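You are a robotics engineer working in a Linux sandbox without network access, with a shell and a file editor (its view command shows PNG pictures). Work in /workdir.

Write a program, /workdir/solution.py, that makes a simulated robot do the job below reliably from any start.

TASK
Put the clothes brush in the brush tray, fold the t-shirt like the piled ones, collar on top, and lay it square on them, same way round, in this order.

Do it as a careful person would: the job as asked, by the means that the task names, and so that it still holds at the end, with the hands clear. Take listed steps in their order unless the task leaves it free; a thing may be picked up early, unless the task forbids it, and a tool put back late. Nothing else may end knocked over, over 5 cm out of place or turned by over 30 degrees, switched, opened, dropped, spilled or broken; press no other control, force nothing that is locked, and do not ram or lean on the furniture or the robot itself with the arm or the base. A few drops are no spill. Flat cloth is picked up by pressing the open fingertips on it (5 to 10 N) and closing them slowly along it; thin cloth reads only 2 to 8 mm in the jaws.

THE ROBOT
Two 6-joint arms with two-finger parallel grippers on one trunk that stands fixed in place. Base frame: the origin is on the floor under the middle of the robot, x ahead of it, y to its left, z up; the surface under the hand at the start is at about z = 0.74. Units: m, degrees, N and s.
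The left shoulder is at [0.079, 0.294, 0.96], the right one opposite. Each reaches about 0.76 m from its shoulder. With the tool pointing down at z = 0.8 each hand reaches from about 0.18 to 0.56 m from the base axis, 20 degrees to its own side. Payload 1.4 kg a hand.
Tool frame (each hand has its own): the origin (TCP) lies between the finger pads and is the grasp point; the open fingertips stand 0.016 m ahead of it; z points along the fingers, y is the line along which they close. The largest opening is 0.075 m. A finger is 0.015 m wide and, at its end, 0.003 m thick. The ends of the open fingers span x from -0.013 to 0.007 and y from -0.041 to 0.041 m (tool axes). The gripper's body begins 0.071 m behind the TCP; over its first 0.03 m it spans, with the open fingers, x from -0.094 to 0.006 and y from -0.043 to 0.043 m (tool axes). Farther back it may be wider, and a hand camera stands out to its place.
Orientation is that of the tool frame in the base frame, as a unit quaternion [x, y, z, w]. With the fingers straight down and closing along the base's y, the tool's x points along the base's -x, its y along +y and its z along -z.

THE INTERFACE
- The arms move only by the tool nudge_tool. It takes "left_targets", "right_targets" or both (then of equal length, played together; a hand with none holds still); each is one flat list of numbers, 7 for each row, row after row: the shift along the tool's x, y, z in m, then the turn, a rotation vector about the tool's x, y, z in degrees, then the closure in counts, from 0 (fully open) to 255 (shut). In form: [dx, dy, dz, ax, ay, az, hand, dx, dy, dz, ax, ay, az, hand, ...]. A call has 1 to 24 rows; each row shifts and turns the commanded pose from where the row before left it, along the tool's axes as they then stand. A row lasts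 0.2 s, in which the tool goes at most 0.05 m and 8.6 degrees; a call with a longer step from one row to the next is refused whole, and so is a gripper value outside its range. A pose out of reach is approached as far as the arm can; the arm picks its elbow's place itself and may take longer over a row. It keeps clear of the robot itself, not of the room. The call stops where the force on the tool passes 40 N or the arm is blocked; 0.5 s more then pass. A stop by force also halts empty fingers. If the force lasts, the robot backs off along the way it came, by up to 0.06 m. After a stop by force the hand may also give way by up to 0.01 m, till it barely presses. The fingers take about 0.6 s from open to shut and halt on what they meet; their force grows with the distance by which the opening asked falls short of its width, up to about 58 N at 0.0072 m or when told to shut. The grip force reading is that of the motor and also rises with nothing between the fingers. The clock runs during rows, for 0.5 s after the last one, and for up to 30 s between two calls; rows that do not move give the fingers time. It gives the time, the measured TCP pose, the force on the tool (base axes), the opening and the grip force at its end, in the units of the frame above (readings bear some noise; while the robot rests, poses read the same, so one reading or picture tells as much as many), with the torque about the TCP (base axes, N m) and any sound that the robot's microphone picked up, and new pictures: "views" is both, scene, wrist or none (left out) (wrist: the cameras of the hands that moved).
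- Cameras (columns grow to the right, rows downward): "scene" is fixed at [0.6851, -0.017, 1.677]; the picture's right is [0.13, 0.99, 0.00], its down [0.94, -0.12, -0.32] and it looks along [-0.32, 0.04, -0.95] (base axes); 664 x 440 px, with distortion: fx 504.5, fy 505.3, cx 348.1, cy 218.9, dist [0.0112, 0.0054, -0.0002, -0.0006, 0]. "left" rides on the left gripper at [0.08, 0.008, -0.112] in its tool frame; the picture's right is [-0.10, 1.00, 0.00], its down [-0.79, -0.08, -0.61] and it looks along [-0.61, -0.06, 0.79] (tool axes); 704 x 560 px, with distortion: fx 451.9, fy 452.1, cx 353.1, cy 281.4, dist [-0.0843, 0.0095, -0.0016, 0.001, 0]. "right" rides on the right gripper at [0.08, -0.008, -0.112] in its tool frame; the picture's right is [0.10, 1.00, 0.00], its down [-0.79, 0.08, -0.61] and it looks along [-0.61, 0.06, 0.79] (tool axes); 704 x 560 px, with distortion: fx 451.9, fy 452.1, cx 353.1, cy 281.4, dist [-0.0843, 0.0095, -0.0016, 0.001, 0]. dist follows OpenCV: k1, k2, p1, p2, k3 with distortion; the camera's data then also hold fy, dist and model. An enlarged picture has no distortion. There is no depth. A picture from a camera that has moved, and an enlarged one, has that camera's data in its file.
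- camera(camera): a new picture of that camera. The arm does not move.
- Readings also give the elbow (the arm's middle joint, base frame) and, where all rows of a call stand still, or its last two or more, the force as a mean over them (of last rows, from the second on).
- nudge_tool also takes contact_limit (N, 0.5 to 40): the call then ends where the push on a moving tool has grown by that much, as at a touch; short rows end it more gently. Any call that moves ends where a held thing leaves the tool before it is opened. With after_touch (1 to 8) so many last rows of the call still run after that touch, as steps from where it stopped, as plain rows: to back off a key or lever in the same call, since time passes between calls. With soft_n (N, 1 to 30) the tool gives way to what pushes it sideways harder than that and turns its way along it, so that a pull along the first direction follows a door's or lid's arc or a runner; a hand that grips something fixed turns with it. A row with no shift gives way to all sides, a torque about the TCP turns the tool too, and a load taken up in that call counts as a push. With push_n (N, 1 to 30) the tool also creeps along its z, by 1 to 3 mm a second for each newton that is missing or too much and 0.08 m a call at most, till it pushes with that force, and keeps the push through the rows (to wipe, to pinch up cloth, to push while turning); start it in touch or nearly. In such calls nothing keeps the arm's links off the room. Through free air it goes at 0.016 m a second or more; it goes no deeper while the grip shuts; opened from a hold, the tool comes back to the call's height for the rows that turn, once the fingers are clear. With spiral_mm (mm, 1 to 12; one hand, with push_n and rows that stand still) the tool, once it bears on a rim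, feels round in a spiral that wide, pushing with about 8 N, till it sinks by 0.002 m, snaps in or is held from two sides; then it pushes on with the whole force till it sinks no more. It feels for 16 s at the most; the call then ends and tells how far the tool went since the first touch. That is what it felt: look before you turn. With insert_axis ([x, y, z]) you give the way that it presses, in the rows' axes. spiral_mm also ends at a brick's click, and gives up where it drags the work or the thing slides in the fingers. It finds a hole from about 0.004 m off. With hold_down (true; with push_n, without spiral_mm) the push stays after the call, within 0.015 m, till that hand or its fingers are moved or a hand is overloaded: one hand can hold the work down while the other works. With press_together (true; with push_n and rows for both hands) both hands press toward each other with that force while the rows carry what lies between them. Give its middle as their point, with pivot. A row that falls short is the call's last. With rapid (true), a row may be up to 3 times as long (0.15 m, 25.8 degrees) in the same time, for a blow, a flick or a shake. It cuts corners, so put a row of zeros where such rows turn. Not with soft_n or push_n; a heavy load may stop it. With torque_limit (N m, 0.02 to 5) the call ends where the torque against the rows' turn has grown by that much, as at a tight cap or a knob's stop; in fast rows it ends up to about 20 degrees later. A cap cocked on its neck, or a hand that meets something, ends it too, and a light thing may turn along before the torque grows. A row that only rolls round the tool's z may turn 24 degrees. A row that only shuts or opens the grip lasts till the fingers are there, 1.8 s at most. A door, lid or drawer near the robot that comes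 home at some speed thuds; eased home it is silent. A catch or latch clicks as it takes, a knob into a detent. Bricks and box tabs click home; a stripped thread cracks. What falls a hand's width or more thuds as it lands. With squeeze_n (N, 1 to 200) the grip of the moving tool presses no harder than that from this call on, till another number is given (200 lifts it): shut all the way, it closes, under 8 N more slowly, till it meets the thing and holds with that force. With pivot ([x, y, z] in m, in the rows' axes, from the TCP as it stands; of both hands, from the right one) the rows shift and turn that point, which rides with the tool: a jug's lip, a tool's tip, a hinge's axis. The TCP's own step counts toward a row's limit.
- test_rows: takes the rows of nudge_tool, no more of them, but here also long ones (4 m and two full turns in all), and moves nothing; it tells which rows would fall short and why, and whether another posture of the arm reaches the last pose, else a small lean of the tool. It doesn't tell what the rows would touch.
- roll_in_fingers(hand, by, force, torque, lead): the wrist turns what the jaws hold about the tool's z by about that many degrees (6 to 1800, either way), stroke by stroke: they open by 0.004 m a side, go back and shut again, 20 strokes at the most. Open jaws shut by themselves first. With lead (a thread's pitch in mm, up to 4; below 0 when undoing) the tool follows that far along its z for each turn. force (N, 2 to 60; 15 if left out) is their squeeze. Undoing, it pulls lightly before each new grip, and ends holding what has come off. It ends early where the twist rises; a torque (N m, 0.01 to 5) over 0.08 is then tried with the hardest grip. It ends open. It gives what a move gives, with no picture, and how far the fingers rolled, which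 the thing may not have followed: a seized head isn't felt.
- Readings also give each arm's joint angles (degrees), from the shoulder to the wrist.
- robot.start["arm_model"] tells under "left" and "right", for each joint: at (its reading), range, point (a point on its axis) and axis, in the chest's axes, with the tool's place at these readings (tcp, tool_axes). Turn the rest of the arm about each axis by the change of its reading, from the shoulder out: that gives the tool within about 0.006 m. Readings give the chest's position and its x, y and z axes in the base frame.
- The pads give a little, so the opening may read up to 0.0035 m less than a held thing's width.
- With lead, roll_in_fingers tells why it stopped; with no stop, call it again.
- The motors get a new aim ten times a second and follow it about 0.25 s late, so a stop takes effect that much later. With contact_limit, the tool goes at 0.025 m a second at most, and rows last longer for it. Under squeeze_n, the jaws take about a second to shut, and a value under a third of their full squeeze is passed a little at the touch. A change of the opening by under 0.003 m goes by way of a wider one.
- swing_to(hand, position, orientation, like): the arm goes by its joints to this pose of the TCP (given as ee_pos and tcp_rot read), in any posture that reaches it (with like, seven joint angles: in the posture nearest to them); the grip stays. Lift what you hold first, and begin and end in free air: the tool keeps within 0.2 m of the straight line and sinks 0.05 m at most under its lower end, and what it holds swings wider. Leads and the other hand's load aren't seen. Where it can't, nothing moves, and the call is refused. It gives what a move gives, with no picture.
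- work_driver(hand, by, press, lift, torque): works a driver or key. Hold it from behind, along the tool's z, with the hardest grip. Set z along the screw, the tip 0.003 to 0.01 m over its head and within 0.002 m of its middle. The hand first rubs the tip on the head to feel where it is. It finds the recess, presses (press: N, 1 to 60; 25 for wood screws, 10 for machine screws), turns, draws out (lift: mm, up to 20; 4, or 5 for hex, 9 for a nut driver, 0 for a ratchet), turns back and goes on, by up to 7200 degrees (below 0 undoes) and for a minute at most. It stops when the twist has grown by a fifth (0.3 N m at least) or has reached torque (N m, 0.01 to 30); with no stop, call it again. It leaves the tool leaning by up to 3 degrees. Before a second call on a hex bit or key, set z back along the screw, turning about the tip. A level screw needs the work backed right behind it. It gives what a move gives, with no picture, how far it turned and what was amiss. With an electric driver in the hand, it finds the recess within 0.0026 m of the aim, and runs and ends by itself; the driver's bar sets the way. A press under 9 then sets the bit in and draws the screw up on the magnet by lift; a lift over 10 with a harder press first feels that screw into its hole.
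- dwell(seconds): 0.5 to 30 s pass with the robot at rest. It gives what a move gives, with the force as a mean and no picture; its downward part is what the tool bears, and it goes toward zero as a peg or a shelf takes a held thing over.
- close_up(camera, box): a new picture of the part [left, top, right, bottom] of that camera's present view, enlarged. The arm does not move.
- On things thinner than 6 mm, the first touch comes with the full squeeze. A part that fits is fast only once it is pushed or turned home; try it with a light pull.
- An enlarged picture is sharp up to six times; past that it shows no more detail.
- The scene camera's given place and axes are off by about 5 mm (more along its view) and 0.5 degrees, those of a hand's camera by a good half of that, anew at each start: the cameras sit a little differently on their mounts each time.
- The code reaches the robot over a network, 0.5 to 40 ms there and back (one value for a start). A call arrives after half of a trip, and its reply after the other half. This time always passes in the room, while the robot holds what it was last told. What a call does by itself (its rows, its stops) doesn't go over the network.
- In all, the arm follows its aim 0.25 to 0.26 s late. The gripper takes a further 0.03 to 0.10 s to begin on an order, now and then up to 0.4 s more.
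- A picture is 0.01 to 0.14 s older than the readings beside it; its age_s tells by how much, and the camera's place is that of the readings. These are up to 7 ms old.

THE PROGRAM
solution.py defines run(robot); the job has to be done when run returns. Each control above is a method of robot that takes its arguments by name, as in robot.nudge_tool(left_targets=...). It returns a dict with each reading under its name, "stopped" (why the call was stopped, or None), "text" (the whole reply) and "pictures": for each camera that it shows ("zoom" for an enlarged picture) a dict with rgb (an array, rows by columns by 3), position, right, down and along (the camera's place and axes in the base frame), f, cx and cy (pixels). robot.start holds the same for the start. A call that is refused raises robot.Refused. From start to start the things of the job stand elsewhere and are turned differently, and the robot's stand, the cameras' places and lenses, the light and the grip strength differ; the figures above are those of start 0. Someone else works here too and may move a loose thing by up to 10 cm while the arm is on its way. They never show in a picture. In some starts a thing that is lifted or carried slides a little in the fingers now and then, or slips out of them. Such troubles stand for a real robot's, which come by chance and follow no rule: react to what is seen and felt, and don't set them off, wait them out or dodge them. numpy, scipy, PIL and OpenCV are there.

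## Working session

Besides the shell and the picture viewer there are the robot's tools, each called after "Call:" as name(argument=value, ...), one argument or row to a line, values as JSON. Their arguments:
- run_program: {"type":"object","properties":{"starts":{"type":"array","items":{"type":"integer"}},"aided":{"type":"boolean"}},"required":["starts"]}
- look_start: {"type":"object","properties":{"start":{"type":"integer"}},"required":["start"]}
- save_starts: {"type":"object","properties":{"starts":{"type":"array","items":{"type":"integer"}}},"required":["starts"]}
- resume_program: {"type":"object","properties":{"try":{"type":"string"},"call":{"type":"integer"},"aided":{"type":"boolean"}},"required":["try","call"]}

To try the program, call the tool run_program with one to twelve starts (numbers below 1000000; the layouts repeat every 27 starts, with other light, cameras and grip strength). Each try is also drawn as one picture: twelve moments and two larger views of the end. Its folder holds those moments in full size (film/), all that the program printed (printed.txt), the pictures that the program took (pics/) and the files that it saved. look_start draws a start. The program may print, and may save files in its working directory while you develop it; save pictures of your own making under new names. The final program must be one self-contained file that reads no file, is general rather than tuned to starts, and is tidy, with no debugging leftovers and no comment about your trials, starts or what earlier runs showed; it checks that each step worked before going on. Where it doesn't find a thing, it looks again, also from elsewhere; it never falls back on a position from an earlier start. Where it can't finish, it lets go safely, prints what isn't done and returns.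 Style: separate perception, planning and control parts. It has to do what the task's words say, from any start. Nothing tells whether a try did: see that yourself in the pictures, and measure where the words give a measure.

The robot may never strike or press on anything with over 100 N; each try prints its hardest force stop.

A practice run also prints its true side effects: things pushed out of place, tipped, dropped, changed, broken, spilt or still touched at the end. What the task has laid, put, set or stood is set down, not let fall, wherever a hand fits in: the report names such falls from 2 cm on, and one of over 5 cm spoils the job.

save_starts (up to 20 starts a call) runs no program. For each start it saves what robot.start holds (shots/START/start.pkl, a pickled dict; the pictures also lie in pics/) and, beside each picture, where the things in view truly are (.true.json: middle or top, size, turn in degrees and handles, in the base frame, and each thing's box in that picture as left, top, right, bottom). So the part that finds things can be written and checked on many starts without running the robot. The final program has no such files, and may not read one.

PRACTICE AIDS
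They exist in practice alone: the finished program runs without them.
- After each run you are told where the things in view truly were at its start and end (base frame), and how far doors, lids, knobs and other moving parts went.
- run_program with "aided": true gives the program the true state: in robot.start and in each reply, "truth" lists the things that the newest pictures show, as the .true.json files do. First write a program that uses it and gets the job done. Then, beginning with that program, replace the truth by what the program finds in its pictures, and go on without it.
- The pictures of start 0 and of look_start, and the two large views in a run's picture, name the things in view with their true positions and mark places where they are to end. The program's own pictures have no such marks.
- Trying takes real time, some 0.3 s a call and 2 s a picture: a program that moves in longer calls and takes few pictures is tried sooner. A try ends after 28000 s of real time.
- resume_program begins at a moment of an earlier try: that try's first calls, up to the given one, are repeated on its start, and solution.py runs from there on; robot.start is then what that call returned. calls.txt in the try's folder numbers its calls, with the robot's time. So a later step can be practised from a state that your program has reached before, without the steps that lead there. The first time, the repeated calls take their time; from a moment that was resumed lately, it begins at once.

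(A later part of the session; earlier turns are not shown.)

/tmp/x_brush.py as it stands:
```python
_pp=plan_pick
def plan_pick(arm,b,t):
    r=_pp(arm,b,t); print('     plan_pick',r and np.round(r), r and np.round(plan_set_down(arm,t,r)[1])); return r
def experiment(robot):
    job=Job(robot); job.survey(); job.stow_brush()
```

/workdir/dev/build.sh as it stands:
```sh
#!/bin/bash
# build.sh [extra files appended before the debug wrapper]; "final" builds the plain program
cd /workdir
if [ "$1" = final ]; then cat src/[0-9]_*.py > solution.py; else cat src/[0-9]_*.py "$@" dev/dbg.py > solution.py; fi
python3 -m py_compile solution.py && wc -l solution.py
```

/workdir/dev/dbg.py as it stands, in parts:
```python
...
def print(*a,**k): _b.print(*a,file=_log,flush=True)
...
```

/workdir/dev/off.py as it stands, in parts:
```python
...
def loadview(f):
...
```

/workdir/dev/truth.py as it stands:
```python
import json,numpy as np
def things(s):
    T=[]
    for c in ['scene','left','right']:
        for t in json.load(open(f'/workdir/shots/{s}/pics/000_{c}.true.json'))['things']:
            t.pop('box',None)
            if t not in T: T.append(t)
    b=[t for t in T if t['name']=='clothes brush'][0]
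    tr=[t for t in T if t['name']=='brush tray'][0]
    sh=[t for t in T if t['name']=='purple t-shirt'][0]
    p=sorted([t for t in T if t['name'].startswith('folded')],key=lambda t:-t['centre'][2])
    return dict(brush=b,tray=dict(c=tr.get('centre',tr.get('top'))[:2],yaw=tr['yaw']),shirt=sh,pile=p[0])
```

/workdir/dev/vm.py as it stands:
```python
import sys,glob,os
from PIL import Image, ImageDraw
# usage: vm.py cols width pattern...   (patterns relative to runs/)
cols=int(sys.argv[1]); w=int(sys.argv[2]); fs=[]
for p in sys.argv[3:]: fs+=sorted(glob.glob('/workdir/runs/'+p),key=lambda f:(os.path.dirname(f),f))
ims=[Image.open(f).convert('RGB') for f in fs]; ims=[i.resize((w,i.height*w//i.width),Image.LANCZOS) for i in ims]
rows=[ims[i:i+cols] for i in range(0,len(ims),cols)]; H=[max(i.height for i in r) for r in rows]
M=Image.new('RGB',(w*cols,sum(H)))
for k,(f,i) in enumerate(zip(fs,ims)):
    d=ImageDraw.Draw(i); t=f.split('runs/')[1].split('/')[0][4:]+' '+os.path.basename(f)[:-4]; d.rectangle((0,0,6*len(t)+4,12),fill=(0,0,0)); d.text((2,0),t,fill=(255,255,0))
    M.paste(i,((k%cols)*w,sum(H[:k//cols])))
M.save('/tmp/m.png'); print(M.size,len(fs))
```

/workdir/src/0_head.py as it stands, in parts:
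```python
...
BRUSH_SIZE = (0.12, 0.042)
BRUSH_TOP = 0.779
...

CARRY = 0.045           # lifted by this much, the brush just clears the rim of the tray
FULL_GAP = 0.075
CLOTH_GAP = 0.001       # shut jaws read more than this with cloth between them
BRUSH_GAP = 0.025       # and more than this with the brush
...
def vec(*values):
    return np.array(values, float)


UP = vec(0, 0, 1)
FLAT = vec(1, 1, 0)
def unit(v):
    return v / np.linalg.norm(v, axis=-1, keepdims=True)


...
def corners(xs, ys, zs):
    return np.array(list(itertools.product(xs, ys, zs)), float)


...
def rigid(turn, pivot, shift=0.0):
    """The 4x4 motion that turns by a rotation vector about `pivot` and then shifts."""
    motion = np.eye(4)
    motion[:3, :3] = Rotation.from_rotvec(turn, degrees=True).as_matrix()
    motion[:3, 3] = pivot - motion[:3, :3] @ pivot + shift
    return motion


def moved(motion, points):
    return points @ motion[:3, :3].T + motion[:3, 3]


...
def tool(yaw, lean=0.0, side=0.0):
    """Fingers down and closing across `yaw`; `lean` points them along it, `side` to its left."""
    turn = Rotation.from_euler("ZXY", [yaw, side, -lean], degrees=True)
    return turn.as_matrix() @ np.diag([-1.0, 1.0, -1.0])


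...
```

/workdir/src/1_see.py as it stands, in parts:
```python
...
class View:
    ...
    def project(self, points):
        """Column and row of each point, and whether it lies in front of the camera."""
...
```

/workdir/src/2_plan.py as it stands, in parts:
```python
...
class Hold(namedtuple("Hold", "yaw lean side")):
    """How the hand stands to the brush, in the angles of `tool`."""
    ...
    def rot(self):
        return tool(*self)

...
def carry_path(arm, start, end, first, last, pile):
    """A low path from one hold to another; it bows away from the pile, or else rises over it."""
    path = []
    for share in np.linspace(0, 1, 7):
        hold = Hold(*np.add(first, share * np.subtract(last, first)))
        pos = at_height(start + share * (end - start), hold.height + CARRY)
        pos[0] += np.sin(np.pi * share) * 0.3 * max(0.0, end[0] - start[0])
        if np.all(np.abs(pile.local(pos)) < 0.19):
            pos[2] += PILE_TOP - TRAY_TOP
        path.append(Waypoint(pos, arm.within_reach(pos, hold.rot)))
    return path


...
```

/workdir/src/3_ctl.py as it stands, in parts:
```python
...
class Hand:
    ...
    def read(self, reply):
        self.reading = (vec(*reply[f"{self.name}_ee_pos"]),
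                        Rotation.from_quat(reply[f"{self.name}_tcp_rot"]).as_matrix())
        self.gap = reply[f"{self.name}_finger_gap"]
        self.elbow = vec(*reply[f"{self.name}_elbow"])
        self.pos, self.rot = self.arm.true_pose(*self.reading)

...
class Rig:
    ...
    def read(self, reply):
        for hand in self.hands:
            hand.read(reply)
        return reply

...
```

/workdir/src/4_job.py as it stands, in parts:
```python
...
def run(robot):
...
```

Call:
run_program(
  starts=[168,166,163,149,145,142,153,156,146,131,133,112],
  aided=true,
)

```text
start 168: the program ran to its end; ended at 28 s after 35 calls; force stops 0; side effects: vt brush is still touched; picture: runs/053_start168/film.png
truly, at the start (base frame, m): clothes brush middle [0.47, 0.04, 0.761], turned -25.0 degrees; brush tray top [0.574, -0.296, 0.744], turned -81.0 degrees; purple t-shirt middle [0.469, 0.14, 0.742], its own corners (two of the hem, then the upper outer ends) [[0.209, -0.042, 0.742], [0.209, 0.322, 0.743], [0.596, 0.415, 0.743], [0.596, -0.135, 0.743]], the middle of its top edge [0.693, 0.14, 0.742], 100% lying open; folded purple t-shirt middle [0.333, -0.331, 0.792], turned -92.0 degrees; folded purple t-shirt middle [0.33, -0.332, 0.771], turned -91.0 degrees; folded purple t-shirt middle [0.336, -0.339, 0.75], turned -94.0 degrees; brush tray middle [0.574, -0.296, 0.752], turned -81.0 degrees
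truly, at the end (base frame, m): clothes brush middle [0.548, -0.122, 0.78], turned -142.0 degrees; brush tray top [0.574, -0.296, 0.744], turned -81.0 degrees; purple t-shirt middle [0.469, 0.14, 0.742], its own corners (two of the hem, then the upper outer ends) [[0.209, -0.042, 0.742], [0.209, 0.322, 0.742], [0.596, 0.415, 0.742], [0.596, -0.135, 0.742]], the middle of its top edge [0.693, 0.14, 0.742], 100% lying open; brush tray middle [0.574, -0.296, 0.752], turned -81.0 degrees; folded purple t-shirt middle [0.333, -0.331, 0.792], turned -92.0 degrees; folded purple t-shirt middle [0.33, -0.332, 0.771], turned -91.0 degrees; folded purple t-shirt middle [0.336, -0.339, 0.75], turned -94.0 degrees

start 166: the program ran to its end; ended at 28 s after 36 calls; force stops 0; side effects: vt brush is still touched; picture: runs/053_start166/film.png
truly, at the start (base frame, m): clothes brush middle [0.52, 0.09, 0.761], turned -25.0 degrees; brush tray top [0.721, -0.203, 0.744], turned -82.0 degrees; purple t-shirt middle [0.519, 0.19, 0.742], its own corners (two of the hem, then the upper outer ends) [[0.259, 0.008, 0.742], [0.259, 0.372, 0.743], [0.646, 0.465, 0.743], [0.646, -0.085, 0.743]], the middle of its top edge [0.743, 0.19, 0.742], 100% lying open; folded purple t-shirt middle [0.378, -0.247, 0.792], turned -90.0 degrees; folded purple t-shirt middle [0.378, -0.246, 0.771], turned -88.0 degrees; folded purple t-shirt middle [0.382, -0.253, 0.75], turned -91.0 degrees
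truly, at the end (base frame, m): clothes brush middle [0.669, -0.054, 0.794], turned -53.0 degrees; brush tray top [0.721, -0.203, 0.744], turned -82.0 degrees; purple t-shirt middle [0.519, 0.19, 0.742], its own corners (two of the hem, then the upper outer ends) [[0.26, 0.008, 0.742], [0.259, 0.372, 0.742], [0.646, 0.465, 0.742], [0.646, -0.085, 0.742]], the middle of its top edge [0.743, 0.19, 0.742], 100% lying open; brush tray middle [0.721, -0.203, 0.752], turned -82.0 degrees; folded purple t-shirt middle [0.378, -0.247, 0.792], turned -90.0 degrees; folded purple t-shirt middle [0.378, -0.246, 0.771], turned -88.0 degrees; folded purple t-shirt middle [0.382, -0.253, 0.75], turned -91.0 degrees

start 163: the program ran to its end; ended at 29 s after 36 calls; force stops 0; side effects: vt brush is still touched; picture: runs/053_start163/film.png
truly, at the start (base frame, m): clothes brush middle [0.468, 0.094, 0.761], turned -19.0 degrees; brush tray top [0.635, -0.279, 0.744], turned -98.0 degrees; purple t-shirt middle [0.469, 0.19, 0.742], its own corners (two of the hem, then the upper outer ends) [[0.209, 0.008, 0.742], [0.209, 0.372, 0.743], [0.596, 0.465, 0.743], [0.596, -0.085, 0.743]], the middle of its top edge [0.693, 0.19, 0.742], 100% lying open; folded purple t-shirt middle [0.329, -0.237, 0.792], turned -92.0 degrees; folded purple t-shirt middle [0.326, -0.237, 0.771], turned -91.0 degrees; folded purple t-shirt middle [0.332, -0.245, 0.75], turned -93.0 degrees; brush tray middle [0.635, -0.279, 0.752], turned -98.0 degrees
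truly, at the end (base frame, m): clothes brush middle [0.605, -0.092, 0.797], turned -59.0 degrees; brush tray top [0.635, -0.279, 0.744], turned -98.0 degrees; purple t-shirt middle [0.469, 0.19, 0.742], its own corners (two of the hem, then the upper outer ends) [[0.209, 0.008, 0.742], [0.209, 0.372, 0.742], [0.596, 0.465, 0.742], [0.596, -0.084, 0.742]], the middle of its top edge [0.693, 0.19, 0.742], 100% lying open; brush tray middle [0.635, -0.279, 0.752], turned -98.0 degrees; folded purple t-shirt middle [0.329, -0.237, 0.792], turned -92.0 degrees; folded purple t-shirt middle [0.326, -0.237, 0.771], turned -91.0 degrees; folded purple t-shirt middle [0.332, -0.245, 0.75], turned -93.0 degrees

start 149: the program ran to its end; ended at 28 s after 36 calls; force stops 0; side effects: vt brush is still touched; picture: runs/053_start149/film.png
truly, at the start (base frame, m): clothes brush middle [0.465, 0.134, 0.761], turned 5.0 degrees; brush tray top [0.595, -0.227, 0.744], turned -72.0 degrees; purple t-shirt middle [0.469, 0.24, 0.742], its own corners (two of the hem, then the upper outer ends) [[0.209, 0.058, 0.742], [0.209, 0.422, 0.743], [0.596, 0.515, 0.743], [0.596, -0.035, 0.743]], the middle of its top edge [0.693, 0.24, 0.742], 100% lying open; folded purple t-shirt middle [0.334, -0.216, 0.792], turned -90.0 degrees; folded purple t-shirt middle [0.334, -0.214, 0.771], turned -89.0 degrees; folded purple t-shirt middle [0.337, -0.222, 0.75], turned -91.0 degrees; brush tray middle [0.595, -0.227, 0.752], turned -72.0 degrees
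truly, at the end (base frame, m): clothes brush middle [0.563, -0.042, 0.8], turned -34.0 degrees; brush tray top [0.595, -0.227, 0.744], turned -72.0 degrees; purple t-shirt middle [0.47, 0.239, 0.742], its own corners (two of the hem, then the upper outer ends) [[0.212, 0.056, 0.742], [0.21, 0.42, 0.742], [0.596, 0.514, 0.742], [0.596, -0.034, 0.742]], the middle of its top edge [0.693, 0.24, 0.742], 100% lying open; brush tray middle [0.595, -0.227, 0.752], turned -72.0 degrees; folded purple t-shirt middle [0.334, -0.216, 0.792], turned -90.0 degrees; folded purple t-shirt middle [0.334, -0.214, 0.771], turned -89.0 degrees; folded purple t-shirt middle [0.337, -0.222, 0.75], turned -91.0 degrees

start 145: the program ran to its end; ended at 27 s after 35 calls; force stops 0; side effects: vt brush is still touched; vt brush does not stay where it was left; picture: runs/053_start145/film.png
truly, at the start (base frame, m): clothes brush middle [0.47, 0.09, 0.761], turned -25.0 degrees; brush tray top [0.685, -0.241, 0.744], turned -52.0 degrees; purple t-shirt middle [0.469, 0.19, 0.742], its own corners (two of the hem, then the upper outer ends) [[0.209, 0.008, 0.742], [0.209, 0.372, 0.743], [0.596, 0.465, 0.743], [0.596, -0.085, 0.743]], the middle of its top edge [0.693, 0.19, 0.742], 100% lying open; folded purple t-shirt middle [0.333, -0.254, 0.792], turned -89.0 degrees; folded purple t-shirt middle [0.334, -0.252, 0.771], turned -88.0 degrees; folded purple t-shirt middle [0.337, -0.259, 0.75], turned -90.0 degrees
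truly, at the end (base frame, m): clothes brush middle [0.636, -0.076, 0.803], turned -38.0 degrees; brush tray top [0.685, -0.241, 0.744], turned -52.0 degrees; purple t-shirt middle [0.469, 0.19, 0.742], its own corners (two of the hem, then the upper outer ends) [[0.21, 0.007, 0.742], [0.209, 0.372, 0.742], [0.596, 0.465, 0.742], [0.595, -0.084, 0.742]], the middle of its top edge [0.693, 0.19, 0.742], 100% lying open; brush tray middle [0.685, -0.241, 0.752], turned -52.0 degrees; folded purple t-shirt middle [0.333, -0.254, 0.792], turned -89.0 degrees; folded purple t-shirt middle [0.334, -0.252, 0.771], turned -88.0 degrees; folded purple t-shirt middle [0.337, -0.259, 0.75], turned -90.0 degrees

start 142: the program ran to its end; ended at 28 s after 36 calls; force stops 0; side effects: vt brush is still touched; picture: runs/053_start142/film.png
truly, at the start (base frame, m): clothes brush middle [0.517, 0.097, 0.761], turned -12.0 degrees; brush tray top [0.658, -0.208, 0.744], turned -121.0 degrees; purple t-shirt middle [0.519, 0.19, 0.742], its own corners (two of the hem, then the upper outer ends) [[0.259, 0.008, 0.742], [0.259, 0.372, 0.743], [0.646, 0.465, 0.743], [0.646, -0.085, 0.743]], the middle of its top edge [0.743, 0.19, 0.742], 100% lying open; folded purple t-shirt middle [0.383, -0.24, 0.792], turned -88.0 degrees; folded purple t-shirt middle [0.384, -0.238, 0.771], turned -87.0 degrees; folded purple t-shirt middle [0.388, -0.245, 0.75], turned -90.0 degrees; brush tray middle [0.658, -0.208, 0.752], turned -121.0 degrees
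truly, at the end (base frame, m): clothes brush middle [0.627, -0.054, 0.789], turned 13.0 degrees; brush tray top [0.658, -0.208, 0.744], turned -121.0 degrees; purple t-shirt middle [0.518, 0.186, 0.742], its own corners (two of the hem, then the upper outer ends) [[0.258, 0.006, 0.742], [0.262, 0.371, 0.742], [0.644, 0.459, 0.742], [0.645, -0.087, 0.742]], the middle of its top edge [0.741, 0.186, 0.742], 100% lying open; brush tray middle [0.658, -0.208, 0.752], turned -121.0 degrees; folded purple t-shirt middle [0.383, -0.24, 0.792], turned -88.0 degrees; folded purple t-shirt middle [0.384, -0.238, 0.771], turned -87.0 degrees; folded purple t-shirt middle [0.388, -0.245, 0.75], turned -90.0 degrees

start 153: the program ran to its end; ended at 28 s after 36 calls; force stops 0; side effects: vt brush is still touched; picture: runs/053_start153/film.png
truly, at the start (base frame, m): clothes brush middle [0.47, 0.14, 0.761], turned -25.0 degrees; brush tray top [0.621, -0.244, 0.744], turned -101.0 degrees; purple t-shirt middle [0.469, 0.24, 0.742], its own corners (two of the hem, then the upper outer ends) [[0.209, 0.058, 0.742], [0.209, 0.422, 0.743], [0.596, 0.515, 0.743], [0.596, -0.035, 0.743]], the middle of its top edge [0.693, 0.24, 0.742], 100% lying open; folded purple t-shirt middle [0.333, -0.228, 0.792], turned -91.0 degrees; folded purple t-shirt middle [0.331, -0.228, 0.771], turned -90.0 degrees; folded purple t-shirt middle [0.336, -0.235, 0.75], turned -92.0 degrees
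truly, at the end (base frame, m): clothes brush middle [0.592, -0.041, 0.793], turned -54.0 degrees; brush tray top [0.621, -0.244, 0.744], turned -101.0 degrees; purple t-shirt middle [0.469, 0.24, 0.742], its own corners (two of the hem, then the upper outer ends) [[0.21, 0.057, 0.742], [0.209, 0.422, 0.743], [0.596, 0.515, 0.742], [0.596, -0.035, 0.742]], the middle of its top edge [0.693, 0.24, 0.742], 100% lying open; brush tray middle [0.621, -0.244, 0.752], turned -101.0 degrees; folded purple t-shirt middle [0.333, -0.228, 0.792], turned -91.0 degrees; folded purple t-shirt middle [0.331, -0.228, 0.771], turned -90.0 degrees; folded purple t-shirt middle [0.336, -0.235, 0.75], turned -92.0 degrees

start 156: the program ran to its end; ended at 29 s after 36 calls; force stops 0; side effects: vt brush is still touched; picture: runs/053_start156/film.png
truly, at the start (base frame, m): clothes brush middle [0.468, 0.157, 0.761], turned -9.0 degrees; brush tray top [0.556, -0.198, 0.744], turned -83.0 degrees; purple t-shirt middle [0.469, 0.24, 0.742], its own corners (two of the hem, then the upper outer ends) [[0.209, 0.058, 0.742], [0.209, 0.422, 0.743], [0.596, 0.515, 0.743], [0.596, -0.035, 0.743]], the middle of its top edge [0.693, 0.24, 0.742], 100% lying open; folded purple t-shirt middle [0.328, -0.216, 0.792], turned -92.0 degrees; folded purple t-shirt middle [0.325, -0.217, 0.771], turned -91.0 degrees; folded purple t-shirt middle [0.331, -0.225, 0.75], turned -94.0 degrees; brush tray middle [0.556, -0.198, 0.752], turned -83.0 degrees
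truly, at the end (base frame, m): clothes brush middle [0.537, -0.017, 0.793], turned -45.0 degrees; brush tray top [0.556, -0.198, 0.744], turned -83.0 degrees; purple t-shirt middle [0.469, 0.24, 0.742], its own corners (two of the hem, then the upper outer ends) [[0.212, 0.056, 0.742], [0.209, 0.421, 0.743], [0.596, 0.515, 0.742], [0.596, -0.034, 0.742]], the middle of its top edge [0.693, 0.24, 0.742], 100% lying open; brush tray middle [0.556, -0.198, 0.752], turned -83.0 degrees; folded purple t-shirt middle [0.328, -0.216, 0.792], turned -92.0 degrees; folded purple t-shirt middle [0.325, -0.217, 0.771], turned -91.0 degrees; folded purple t-shirt middle [0.331, -0.225, 0.75], turned -94.0 degrees

start 146: the program ran to its end; ended at 26 s after 36 calls; force stops 0; side effects: vt brush is still touched; picture: runs/053_start146/film.png
truly, at the start (base frame, m): clothes brush middle [0.462, 0.094, 0.761], turned -26.0 degrees; brush tray top [0.587, -0.259, 0.744], turned -108.0 degrees; purple t-shirt middle [0.469, 0.19, 0.742], its own corners (two of the hem, then the upper outer ends) [[0.209, 0.008, 0.742], [0.209, 0.372, 0.743], [0.596, 0.465, 0.743], [0.596, -0.085, 0.743]], the middle of its top edge [0.693, 0.19, 0.742], 100% lying open; folded purple t-shirt middle [0.334, -0.263, 0.792], turned -91.0 degrees; folded purple t-shirt middle [0.332, -0.263, 0.771], turned -90.0 degrees; folded purple t-shirt middle [0.337, -0.271, 0.75], turned -93.0 degrees; brush tray middle [0.587, -0.259, 0.752], turned -108.0 degrees
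truly, at the end (base frame, m): clothes brush middle [0.547, -0.091, 0.778], turned 22.0 degrees; brush tray top [0.587, -0.259, 0.744], turned -108.0 degrees; purple t-shirt middle [0.469, 0.19, 0.742], its own corners (two of the hem, then the upper outer ends) [[0.209, 0.008, 0.742], [0.209, 0.372, 0.743], [0.596, 0.465, 0.742], [0.596, -0.085, 0.743]], the middle of its top edge [0.693, 0.19, 0.742], 100% lying open; brush tray middle [0.587, -0.259, 0.752], turned -108.0 degrees; folded purple t-shirt middle [0.334, -0.263, 0.792], turned -91.0 degrees; folded purple t-shirt middle [0.332, -0.263, 0.771], turned -90.0 degrees; folded purple t-shirt middle [0.337, -0.271, 0.75], turned -93.0 degrees

start 131: the program ran to its end; ended at 26 s after 35 calls; force stops 0; side effects: vt brush is still touched; picture: runs/053_start131/film.png
truly, at the start (base frame, m): clothes brush middle [0.472, 0.038, 0.761], turned -12.0 degrees; brush tray top [0.662, -0.302, 0.744], turned -90.0 degrees; purple t-shirt middle [0.469, 0.14, 0.742], its own corners (two of the hem, then the upper outer ends) [[0.209, -0.042, 0.742], [0.209, 0.322, 0.743], [0.596, 0.415, 0.743], [0.596, -0.135, 0.743]], the middle of its top edge [0.693, 0.14, 0.742], 100% lying open; folded purple t-shirt middle [0.334, -0.242, 0.792], turned -88.0 degrees; folded purple t-shirt middle [0.336, -0.239, 0.771], turned -87.0 degrees; folded purple t-shirt middle [0.339, -0.247, 0.75], turned -90.0 degrees
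truly, at the end (base frame, m): clothes brush middle [0.613, -0.139, 0.802], turned -51.0 degrees; brush tray top [0.662, -0.302, 0.744], turned -90.0 degrees; purple t-shirt middle [0.469, 0.14, 0.742], its own corners (two of the hem, then the upper outer ends) [[0.209, -0.042, 0.742], [0.209, 0.322, 0.742], [0.596, 0.415, 0.742], [0.596, -0.135, 0.742]], the middle of its top edge [0.693, 0.14, 0.742], 100% lying open; brush tray middle [0.662, -0.302, 0.752], turned -90.0 degrees; folded purple t-shirt middle [0.334, -0.242, 0.792], turned -88.0 degrees; folded purple t-shirt middle [0.339, -0.247, 0.75], turned -90.0 degrees; folded purple t-shirt middle [0.336, -0.239, 0.771], turned -87.0 degrees

start 133: the program ran to its end; ended at 28 s after 36 calls; force stops 0; side effects: vt brush is still touched; picture: runs/053_start133/film.png
truly, at the start (base frame, m): clothes brush middle [0.522, 0.094, 0.761], turned -7.0 degrees; brush tray top [0.623, -0.269, 0.744], turned -96.0 degrees; purple t-shirt middle [0.519, 0.19, 0.742], its own corners (two of the hem, then the upper outer ends) [[0.259, 0.008, 0.742], [0.259, 0.372, 0.743], [0.646, 0.465, 0.743], [0.646, -0.085, 0.743]], the middle of its top edge [0.743, 0.19, 0.742], 100% lying open; folded purple t-shirt middle [0.377, -0.251, 0.792], turned -89.0 degrees; folded purple t-shirt middle [0.378, -0.249, 0.771], turned -88.0 degrees; folded purple t-shirt middle [0.38, -0.257, 0.75], turned -90.0 degrees
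truly, at the end (base frame, m): clothes brush middle [0.599, -0.08, 0.796], turned -47.0 degrees; brush tray top [0.623, -0.269, 0.744], turned -96.0 degrees; purple t-shirt middle [0.519, 0.19, 0.742], its own corners (two of the hem, then the upper outer ends) [[0.259, 0.008, 0.742], [0.259, 0.372, 0.742], [0.646, 0.464, 0.742], [0.646, -0.085, 0.742]], the middle of its top edge [0.742, 0.19, 0.742], 100% lying open; brush tray middle [0.623, -0.269, 0.752], turned -96.0 degrees; folded purple t-shirt middle [0.377, -0.251, 0.792], turned -89.0 degrees; folded purple t-shirt middle [0.378, -0.249, 0.771], turned -88.0 degrees; folded purple t-shirt middle [0.38, -0.257, 0.75], turned -90.0 degrees

start 112: the program ran to its end; ended at 28 s after 36 calls; force stops 0; side effects: vt brush is still touched; picture: runs/053_start112/film.png
truly, at the start (base frame, m): clothes brush middle [0.52, 0.09, 0.761], turned -25.0 degrees; brush tray top [0.721, -0.203, 0.744], turned -82.0 degrees; purple t-shirt middle [0.519, 0.19, 0.742], its own corners (two of the hem, then the upper outer ends) [[0.259, 0.008, 0.742], [0.259, 0.372, 0.743], [0.646, 0.465, 0.743], [0.646, -0.085, 0.743]], the middle of its top edge [0.743, 0.19, 0.742], 100% lying open; folded purple t-shirt middle [0.378, -0.247, 0.792], turned -90.0 degrees; folded purple t-shirt middle [0.378, -0.246, 0.771], turned -88.0 degrees; folded purple t-shirt middle [0.382, -0.253, 0.75], turned -91.0 degrees
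truly, at the end (base frame, m): clothes brush middle [0.672, -0.056, 0.798], turned -44.0 degrees; brush tray top [0.721, -0.203, 0.744], turned -82.0 degrees; purple t-shirt middle [0.519, 0.19, 0.742], its own corners (two of the hem, then the upper outer ends) [[0.259, 0.008, 0.742], [0.259, 0.372, 0.742], [0.646, 0.465, 0.742], [0.646, -0.085, 0.742]], the middle of its top edge [0.743, 0.19, 0.742], 100% lying open; brush tray middle [0.721, -0.203, 0.752], turned -82.0 degrees; folded purple t-shirt middle [0.378, -0.247, 0.792], turned -90.0 degrees; folded purple t-shirt middle [0.378, -0.246, 0.771], turned -88.0 degrees; folded purple t-shirt middle [0.382, -0.253, 0.75], turned -91.0 degrees
```

```bash
cd /workdir && dev/build.sh final; grep -H HOLD runs/053*/log.txt | cut -c10-120; python3 - <<'E'
import glob,subprocess
fs=[sorted(glob.glob(d+'/v*_right.jpg'))[-1].split('runs/')[1] for d in sorted(glob.glob('/workdir/runs/053_start*'))]
subprocess.run(['python3','dev/vm.py','4','440',*fs])
E
```

```text
1279 solution.py
start112/log.txt:HOLD (-24.799999999999994, 30, 12) 0.008
start131/log.txt:HOLD (-13.200000000000005, 0, 16) 0
start133/log.txt:HOLD (-5.839999999999998, 30, 12) 0.008
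start142/log.txt:HOLD (-11.760000000000005, 30, 12) 0.015
start145/log.txt:HOLD (-25.119999999999997, 30, 4) 0
start146/log.txt:HOLD (-25.199999999999985, 30, 4) 0.015
start149/log.txt:HOLD (0.5600000000000054, 30, 8) 0.008
start153/log.txt:HOLD (-25.60000000000001, 30, 16) 0.015
start156/log.txt:HOLD (-9.600000000000003, 30, 16) 0.015
start163/log.txt:HOLD (-19.680000000000007, 20, 12) 0.015
start166/log.txt:HOLD (154.4, 0, -20) 0.008
start168/log.txt:HOLD (154.95999999999998, 0, 0) 0
(1760, 1050) 12
```

View /tmp/m.png

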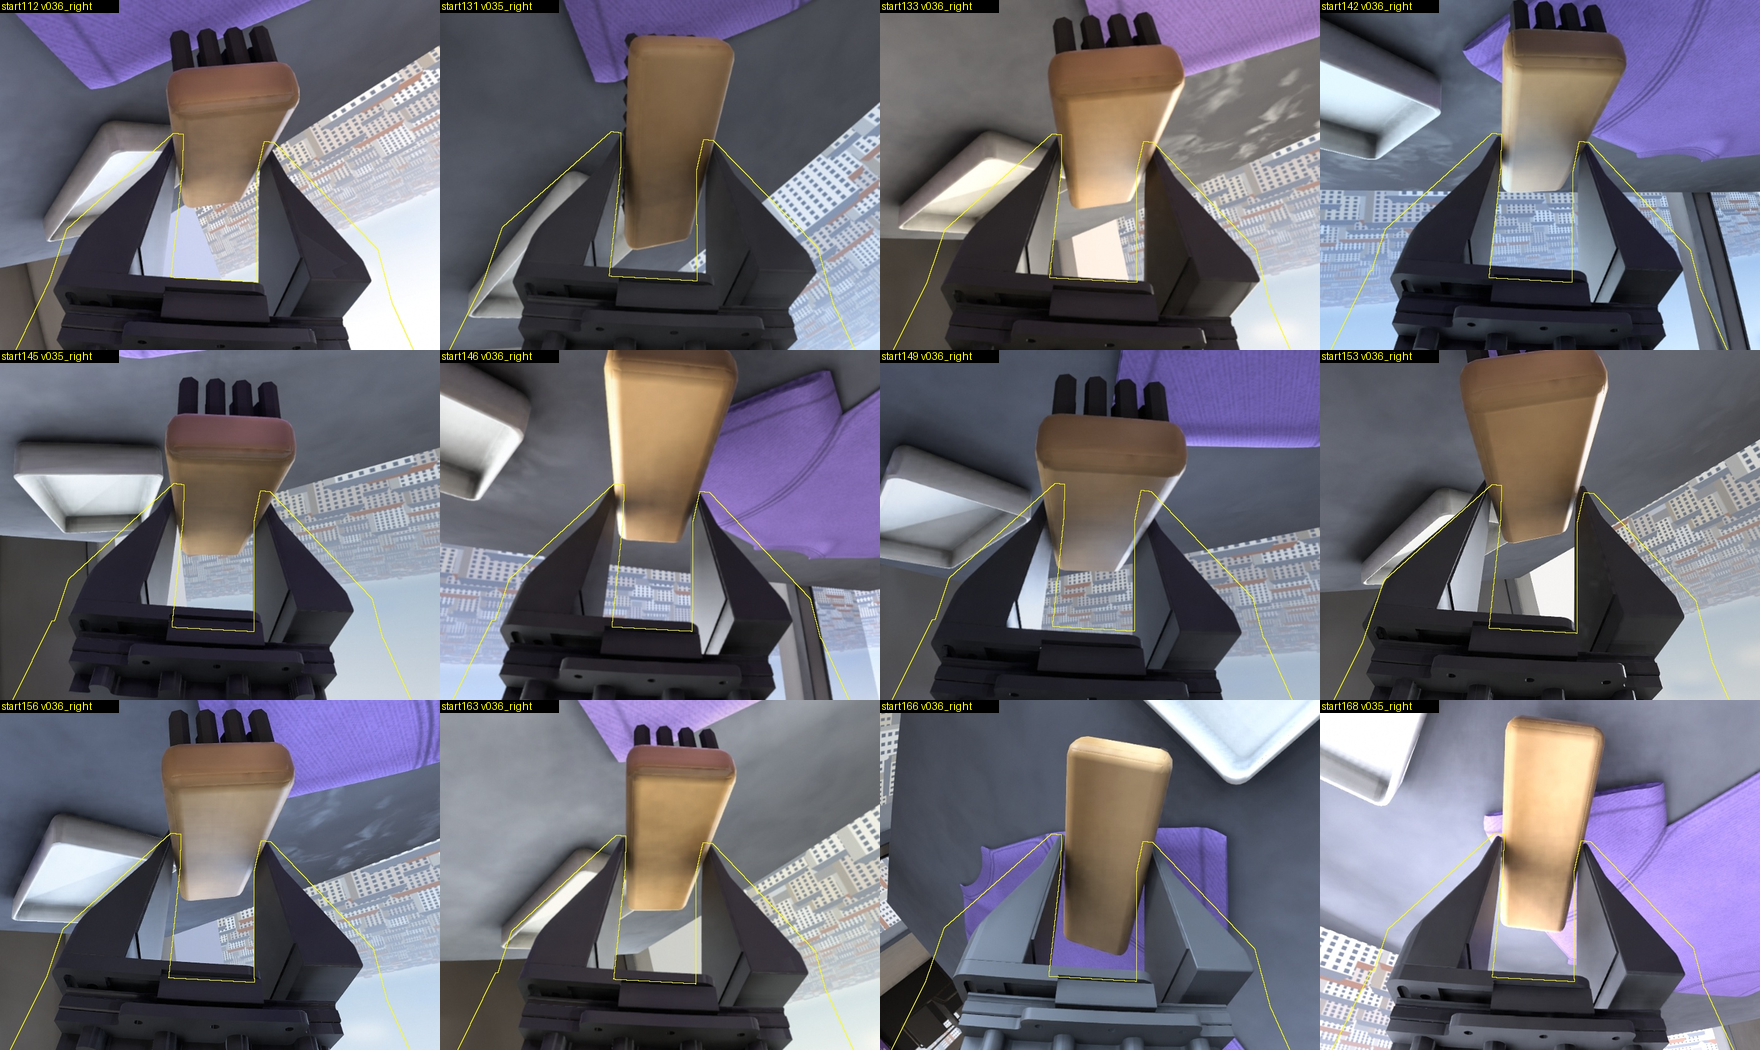

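```bash
cd /workdir && cat > dev/held.py <<'E'
exec(open('/workdir/dev/off.py').read())
def held_brush(view, pos, rot):
    length, width = BRUSH_SIZE
    brush = corners((-length / 2, length / 2), (-width / 2, width / 2), (0, 0.018, 0.035))
    wood = np.nan_to_num(view.maps["pale"] + view.maps["deep"] - 1)[::3, ::3]
    def overlap(points):
        column, row, _ = view.project(points[brush[:, 2] < 0.02])
        hull = cv2.convexHull(np.int32([column / 3, row / 3]).T)
        return (wood * cv2.fillConvexPoly(np.zeros_like(wood), hull, 1)).sum()
    options = (pos + moved(rigid(vec(0, pitch, 0), np.zeros(3), vec(x, 0, z)), brush) @ rot.T
               for x, z, pitch in corners(np.arange(-0.024, 0.025, 0.004), np.arange(-0.016, 0.017, 0.004), range(-48, 25, 6)))
    return max(options, key=overlap)
tiles=[]
for f in sorted(glob.glob('/workdir/runs/053_start*/v*_right.pkl')):
    if int(os.path.basename(f)[1:4])<28: continue
    v=loadview(f); pos,rot,gap=v.d['hands']['right']
    b=[o for o in v.d['truth'] if o['name']=='clothes brush']
    t=time.time(); p=held_brush(v,pos,rot); dt=time.time()-t
    ax=unit(p[6]-p[0]); up=unit(p[0]-p[2])
    print(v.name,'gap',gap,'centre z %.3f'%((p[:,2].max()+p[:,2].min())/2),'low %.3f'%p[:,2].min(),'tilt %.0f pitch %.0f'%(np.degrees(np.arccos(up[2])),np.degrees(np.arcsin(ax[2]))),'true',b and (b[0]['centre'][2],b[0]['tilt']),'%.2fs'%dt)
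    im=v.picture['rgb'].copy(); c,r,_=v.project(p)
    for x,y in zip(c,r): cv2.circle(im,(int(x),int(y)),5,(0,255,0),-1)
    tiles.append(cv2.resize(im,(264,210)))
tiles+= [tiles[0]*0]*(-len(tiles)%6)
cv2.imwrite('/tmp/m.png',np.vstack([np.hstack(tiles[i:i+6]) for i in range(0,len(tiles),6)])[...,::-1])
E
python3 dev/held.py
```

```text
053_start112/v030_right gap 0.0443 centre z 0.786 low 0.756 tilt 14 pitch -8 true (0.798, 1) 0.17s
053_start112/v033_right gap 0.0443 centre z 0.796 low 0.764 tilt 24 pitch -7 true (0.797, 10) 0.19s
053_start112/v036_right gap 0.0443 centre z 0.798 low 0.764 tilt 27 pitch -9 true (0.798, 13) 0.20s
053_start131/v029_right gap 0.0447 centre z 0.798 low 0.771 tilt 16 pitch 4 true (0.788, 4) 0.19s
053_start131/v032_right gap 0.0447 centre z 0.804 low 0.778 tilt 21 pitch 2 true (0.807, 5) 0.18s
053_start131/v035_right gap 0.0447 centre z 0.799 low 0.775 tilt 22 pitch 1 true (0.801, 6) 0.20s
053_start133/v030_right gap 0.0446 centre z 0.785 low 0.759 tilt 12 pitch -5 true (0.795, 1) 0.20s
053_start133/v033_right gap 0.0446 centre z 0.792 low 0.765 tilt 13 pitch -5 true (0.793, 1) 0.15s
053_start133/v036_right gap 0.0446 centre z 0.795 low 0.767 tilt 15 pitch -5 true (0.796, 2) 0.12s
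053_start142/v030_right gap 0.0426 centre z 0.781 low 0.753 tilt 12 pitch -6 true (0.784, 4) 0.12s
053_start142/v033_right gap 0.0426 centre z 0.791 low 0.761 tilt 13 pitch -9 true (0.791, 4) 0.12s
053_start142/v036_right gap 0.0426 centre z 0.789 low 0.759 tilt 12 pitch -10 true (0.789, 4) 0.16s
053_start145/v029_right gap 0.042 centre z 0.791 low 0.766 tilt 7 pitch -6 true (0.793, 1) 0.18s
053_start145/v032_right gap 0.042 centre z 0.800 low 0.768 tilt 15 pitch -11 true (0.803, 8) 0.16s
053_start145/v035_right gap 0.042 centre z 0.802 low 0.765 tilt 19 pitch -15 true (0.803, 11) 0.17s
053_start146/v030_right gap 0.0417 centre z 0.768 low 0.744 tilt 6 pitch -6 true (0.782, 6) 0.18s
053_start146/v033_right gap 0.0417 centre z 0.773 low 0.744 tilt 11 pitch -11 true (0.778, 5) 0.19s
053_start146/v036_right gap 0.0417 centre z 0.773 low 0.744 tilt 11 pitch -11 true (0.778, 5) 0.18s
053_start149/v030_right gap 0.0419 centre z 0.800 low 0.773 tilt 10 pitch -7 true (0.791, 3) 0.17s
053_start149/v033_right gap 0.0419 centre z 0.799 low 0.772 tilt 10 pitch -6 true (0.805, 4) 0.19s
053_start149/v036_right gap 0.0419 centre z 0.801 low 0.775 tilt 8 pitch -6 true (0.8, 3) 0.19s
053_start153/v030_right gap 0.0451 centre z 0.771 low 0.743 tilt 16 pitch -5 true (0.785, 1) 0.15s
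053_start153/v033_right gap 0.0451 centre z 0.775 low 0.736 tilt 23 pitch -17 true (0.79, 1) 0.14s
053_start153/v036_right gap 0.0451 centre z 0.777 low 0.738 tilt 24 pitch -17 true (0.793, 2) 0.17s
053_start156/v030_right gap 0.0445 centre z 0.788 low 0.760 tilt 16 pitch -5 true (0.792, 1) 0.18s
053_start156/v033_right gap 0.0445 centre z 0.786 low 0.759 tilt 14 pitch -5 true (0.789, 3) 0.14s
053_start156/v036_right gap 0.0438 centre z 0.786 low 0.760 tilt 13 pitch -5 true (0.793, 2) 0.17s
053_start163/v030_right gap 0.0422 centre z 0.786 low 0.763 tilt 11 pitch 2 true (0.785, 5) 0.19s
053_start163/v033_right gap 0.0422 centre z 0.791 low 0.766 tilt 15 pitch 3 true (0.797, 9) 0.19s
053_start163/v036_right gap 0.0422 centre z 0.794 low 0.770 tilt 16 pitch 1 true (0.797, 11) 0.18s
053_start166/v030_right gap 0.0448 centre z 0.795 low 0.766 tilt 21 pitch 5 true (0.803, 2) 0.17s
053_start166/v033_right gap 0.0448 centre z 0.803 low 0.772 tilt 28 pitch 5 true (0.805, 10) 0.19s
053_start166/v036_right gap 0.0447 centre z 0.798 low 0.767 tilt 33 pitch 5 true (0.794, 15) 0.17s
053_start168/v029_right gap 0.0418 centre z 0.777 low 0.747 tilt 12 pitch 12 true (0.779, 4) 0.13s
053_start168/v032_right gap 0.0418 centre z 0.785 low 0.763 tilt 5 pitch 4 true (0.787, 10) 0.17s
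053_start168/v035_right gap 0.0418 centre z 0.776 low 0.747 tilt 11 pitch -11 true (0.78, 14) 0.17s
```

```bash
cd /workdir && cat > dev/held.py <<'E'
exec(open('/workdir/dev/off.py').read())
def brush_sag(view, top, axes):
    """How far below `top` the hand's camera shows the back of the brush, which has these axes."""
    back = corners(*np.outer(BRUSH_SIZE, (-0.5, 0.5)), (0, 0.018))
    wood = np.nan_to_num(view.maps["pale"] + view.maps["deep"] - 1)

    def overlap(slip):
        along, down, pitch = slip
        points = moved(rigid(vec(0, pitch, 0), np.zeros(3), vec(along, 0, down)), back)
        column, row, _ = view.project(top + points @ axes.T)
        hull = cv2.convexHull(np.int32([column, row]).T)
        return np.vdot(wood, cv2.fillConvexPoly(np.zeros_like(wood), hull, 1))

    return max(corners(np.linspace(-0.024, 0.024, 13), np.linspace(-0.008, 0.028, 10), range(-18, 19, 6)), key=overlap)
E=[]
for f in sorted(glob.glob('/workdir/runs/053_start*/v*_right.pkl')):
    if int(os.path.basename(f)[1:4])<28: continue
    first=Hold(*eval([l for l in open(os.path.dirname(f)+'/log.txt') if l.startswith('HOLD')][0][5:].split(')')[0]+')'))
    v=loadview(f); pos,rot,gap=v.d['hands']['right']
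    b=[o for o in v.d['truth'] if o['name']=='clothes brush']
    axes=rot@first.rot.T@tool(first.yaw); top=pos+(BRUSH_TOP-first.height)*UP
    t=time.time(); s=brush_sag(v,top,axes); dt=time.time()-t
    true=top[2]-b[0]['centre'][2]-0.0175; E.append(s[1]-true)
    print(v.name,s,'true sag %.3f'%true,'err %.0f'%(E[-1]*1e3),'%.2fs'%dt)
print(np.mean(E),np.std(E))
E
python3 dev/held.py
```

```text
053_start112/v030_right [-0.012  0.024 18.   ] true sag -0.001 err 25 0.19s
053_start112/v033_right [-0.016  0.028 18.   ] true sag 0.009 err 19 0.17s
053_start112/v036_right [-0.016  0.012  0.   ] true sag 0.009 err 3 0.18s
053_start131/v029_right [-0.004  0.004  6.   ] true sag 0.018 err -14 0.21s
053_start131/v032_right [-0.004  0.004  6.   ] true sag 0.002 err 2 0.18s
053_start131/v035_right [-0.004  0.004  6.   ] true sag 0.002 err 2 0.18s
053_start133/v030_right [ 0.    0.02 18.  ] true sag 0.007 err 13 0.19s
053_start133/v033_right [ 0.    0.02 18.  ] true sag 0.007 err 13 0.18s
053_start133/v036_right [0.    0.004 0.   ] true sag 0.006 err -2 0.16s
053_start142/v030_right [-0.008  0.028 18.   ] true sag 0.015 err 13 0.13s
053_start142/v033_right [ 0.     0.028 18.   ] true sag 0.018 err 10 0.13s
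053_start142/v036_right [ 0.     0.024 18.   ] true sag 0.018 err 6 0.11s
053_start145/v029_right [-0.016  0.028 18.   ] true sag 0.009 err 19 0.14s
053_start145/v032_right [-0.016  0.012  0.   ] true sag 0.006 err 6 0.16s
053_start145/v035_right [-0.016  0.012  0.   ] true sag 0.006 err 6 0.16s
053_start146/v030_right [0.004 0.028 0.   ] true sag 0.021 err 7 0.15s
053_start146/v033_right [ 0.     0.028 -6.   ] true sag 0.023 err 5 0.15s
053_start146/v036_right [ 0.004  0.024 -6.   ] true sag 0.023 err 1 0.15s
053_start149/v030_right [-0.004  0.016 18.   ] true sag 0.007 err 9 0.15s
053_start149/v033_right [-0.008  0.02  18.   ] true sag 0.004 err 16 0.15s
053_start149/v036_right [-0.004  0.016 18.   ] true sag 0.003 err 13 0.15s
053_start153/v030_right [ 0.024  0.028 12.   ] true sag 0.016 err 12 0.13s
053_start153/v033_right [ 0.004  0.02  -6.   ] true sag 0.015 err 5 0.13s
053_start153/v036_right [ 0.004  0.02  -6.   ] true sag 0.013 err 7 0.15s
053_start156/v030_right [-0.004  0.028 18.   ] true sag 0.013 err 15 0.18s
053_start156/v033_right [-0.004  0.028 18.   ] true sag 0.013 err 15 0.16s
053_start156/v036_right [-0.008  0.028 18.   ] true sag 0.009 err 19 0.16s
053_start163/v030_right [-0.008  0.016 12.   ] true sag 0.016 err 0 0.16s
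053_start163/v033_right [-0.008  0.012  6.   ] true sag 0.012 err -0 0.18s
053_start163/v036_right [-0.008  0.012  6.   ] true sag 0.011 err 1 0.18s
053_start166/v030_right [-0.008  0.008  0.   ] true sag 0.003 err 5 0.16s
053_start166/v033_right [-0.008  0.012  0.   ] true sag 0.004 err 8 0.18s
053_start166/v036_right [-0.008  0.012  0.   ] true sag 0.006 err 6 0.18s
053_start168/v029_right [-0.024  0.028 12.   ] true sag 0.024 err 4 0.17s
053_start168/v032_right [-0.024  0.028 18.   ] true sag 0.020 err 8 0.17s
053_start168/v035_right [0.    0.028 0.   ] true sag 0.022 err 6 0.21s
0.007912058957496656 0.007404546905017197
```

```bash
cd /workdir && cat > dev/held.py <<'E'
exec(open('/workdir/dev/off.py').read())
def brush_sag(view, top, axes, shrink, z):
    back = corners(*np.outer(np.array(BRUSH_SIZE)-shrink, (-0.5, 0.5)), z)
    wood = np.nan_to_num(view.maps["pale"] + view.maps["deep"] - 1)
    def overlap(slip):
        column, row, _ = view.project(top + (back + slip) @ axes.T)
        hull = cv2.convexHull(np.int32([column, row]).T)
        return np.vdot(wood, cv2.fillConvexPoly(np.zeros_like(wood), hull, 1))
    return max(corners(np.linspace(-0.024, 0.024, 13), [0], np.linspace(0, 0.028, 8)), key=overlap)[2]
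D=[]
for f in sorted(glob.glob('/workdir/runs/053_start*/v*_right.pkl')+glob.glob('/workdir/runs/052_start*/v*_right.pkl')):
    if int(os.path.basename(f)[1:4])<28: continue
    L=[l for l in open(os.path.dirname(f)+'/log.txt') if l.startswith('HOLD')]
    first=Hold(*eval(L[0][5:].split(')')[0]+')')) if L else Hold(-25.4,0,0)
    v=loadview(f); pos,rot,gap=v.d['hands']['right']
    b=[o for o in v.d['truth'] if o['name']=='clothes brush']
    axes=rot@first.rot.T@tool(first.yaw); top=pos+(BRUSH_TOP-first.height)*UP
    D.append((v,top,axes,top[2]-b[0]['centre'][2]-0.0175))
print(np.round([d[3]*1e3 for d in D]).astype(int))
for shrink,z in ((0,(0,0.018)),(0.002,(0,0.018)),(0.002,(0.001,0.016)),(0.004,(0.001,0.016))):
    E=np.array([brush_sag(*d[:3],shrink,z)-d[3] for d in D])*1e3
    print(shrink,z,'%.1f %.1f'%(E.mean(),E.std()),np.round(E).astype(int))
E
python3 dev/held.py
```

```text
[23 23 22 22 22 22 22 22 21 -1  9  9 18  2  2  7  7  6 15 18 18  9  6  6 21 23 23  7  4  3 16 15 13 13 13  9 16 12 11  3  4  6 24 20 22]
0 (0, 0.018) 5.2 6.5 [  5   5   6   6   6   6   6   6   7  17   7   3 -18  -2  -2  -3   1  -2  13  10  10  11   6   6   7   5   5  -7  16   1  12   9   7  15  15   7  -8   4   1   5   8   6   4   4   6]
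0.002 (0, 0.018) 3.4 6.9 [  1   1   2   2   2   2   2   2   3  21   3  -1 -18  -2  -2  -3   1  -2  13  10  -2  11   6   6   7   5   5  -7  16   1  12   5   7  15  15   3 -12   0   1   5   4   2   4   0   2]
0.002 (0.001, 0.016) 3.5 7.7 [  1   1   2  -2   2   2   2   2   3  21   3  -1 -18  -2  -2  -7   1  -2  13  10 -10  15   6   6   7   5   5  13  20   1  12   9   7  15  15   3 -12   0  -3   1   4   2   4   0  -2]
0.004 (0.001, 0.016) 1.6 8.2 [ -7  -3  -2  -6  -2  -6  -2  -2  -1  21  -1  -1 -18  -2  -2  -7  -3  -2  13  10 -10  15   2   2   3   1   1  13  20  -3  12   5   7  15  15   3 -12  -4  -3   1   4   2   4   0  -2]
```

```bash
cd /workdir && python3 - <<'E'
import re
p='src/0_head.py'; s=open(p).read()
s=s.replace("""CARRY = 0.045           # lifted by this much, the brush just clears the rim of the tray
""","""CARRY = 0.045           # lifted by this much, the brush just clears the rim of the tray
SAG = 0.02              # how far it may slide down in the jaws and still be held
""")
open(p,'w').write(s)
p='src/2_plan.py'; s=open(p).read()
old='''    """A low path from one hold to another; it bows away from the pile, or else rises over it."""
'''
new='''    """A low path from one hold to another, which rises towards its end to clear the tray's rim.

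    It bows away from the pile, or else rises over that too.
    """
'''
assert old in s; s=s.replace(old,new)
old='''        pos[0] += np.sin(np.pi * share) * 0.3 * max(0.0, end[0] - start[0])
'''
new=old+'''        pos[2] += np.interp(np.linalg.norm((end - pos) * FLAT), (0.22, 0.28), (SAG, 0))
'''
assert old in s; s=s.replace(old,new)
open(p,'w').write(s)
E
dev/build.sh /tmp/x_brush.py
```

```text
1401 solution.py
```

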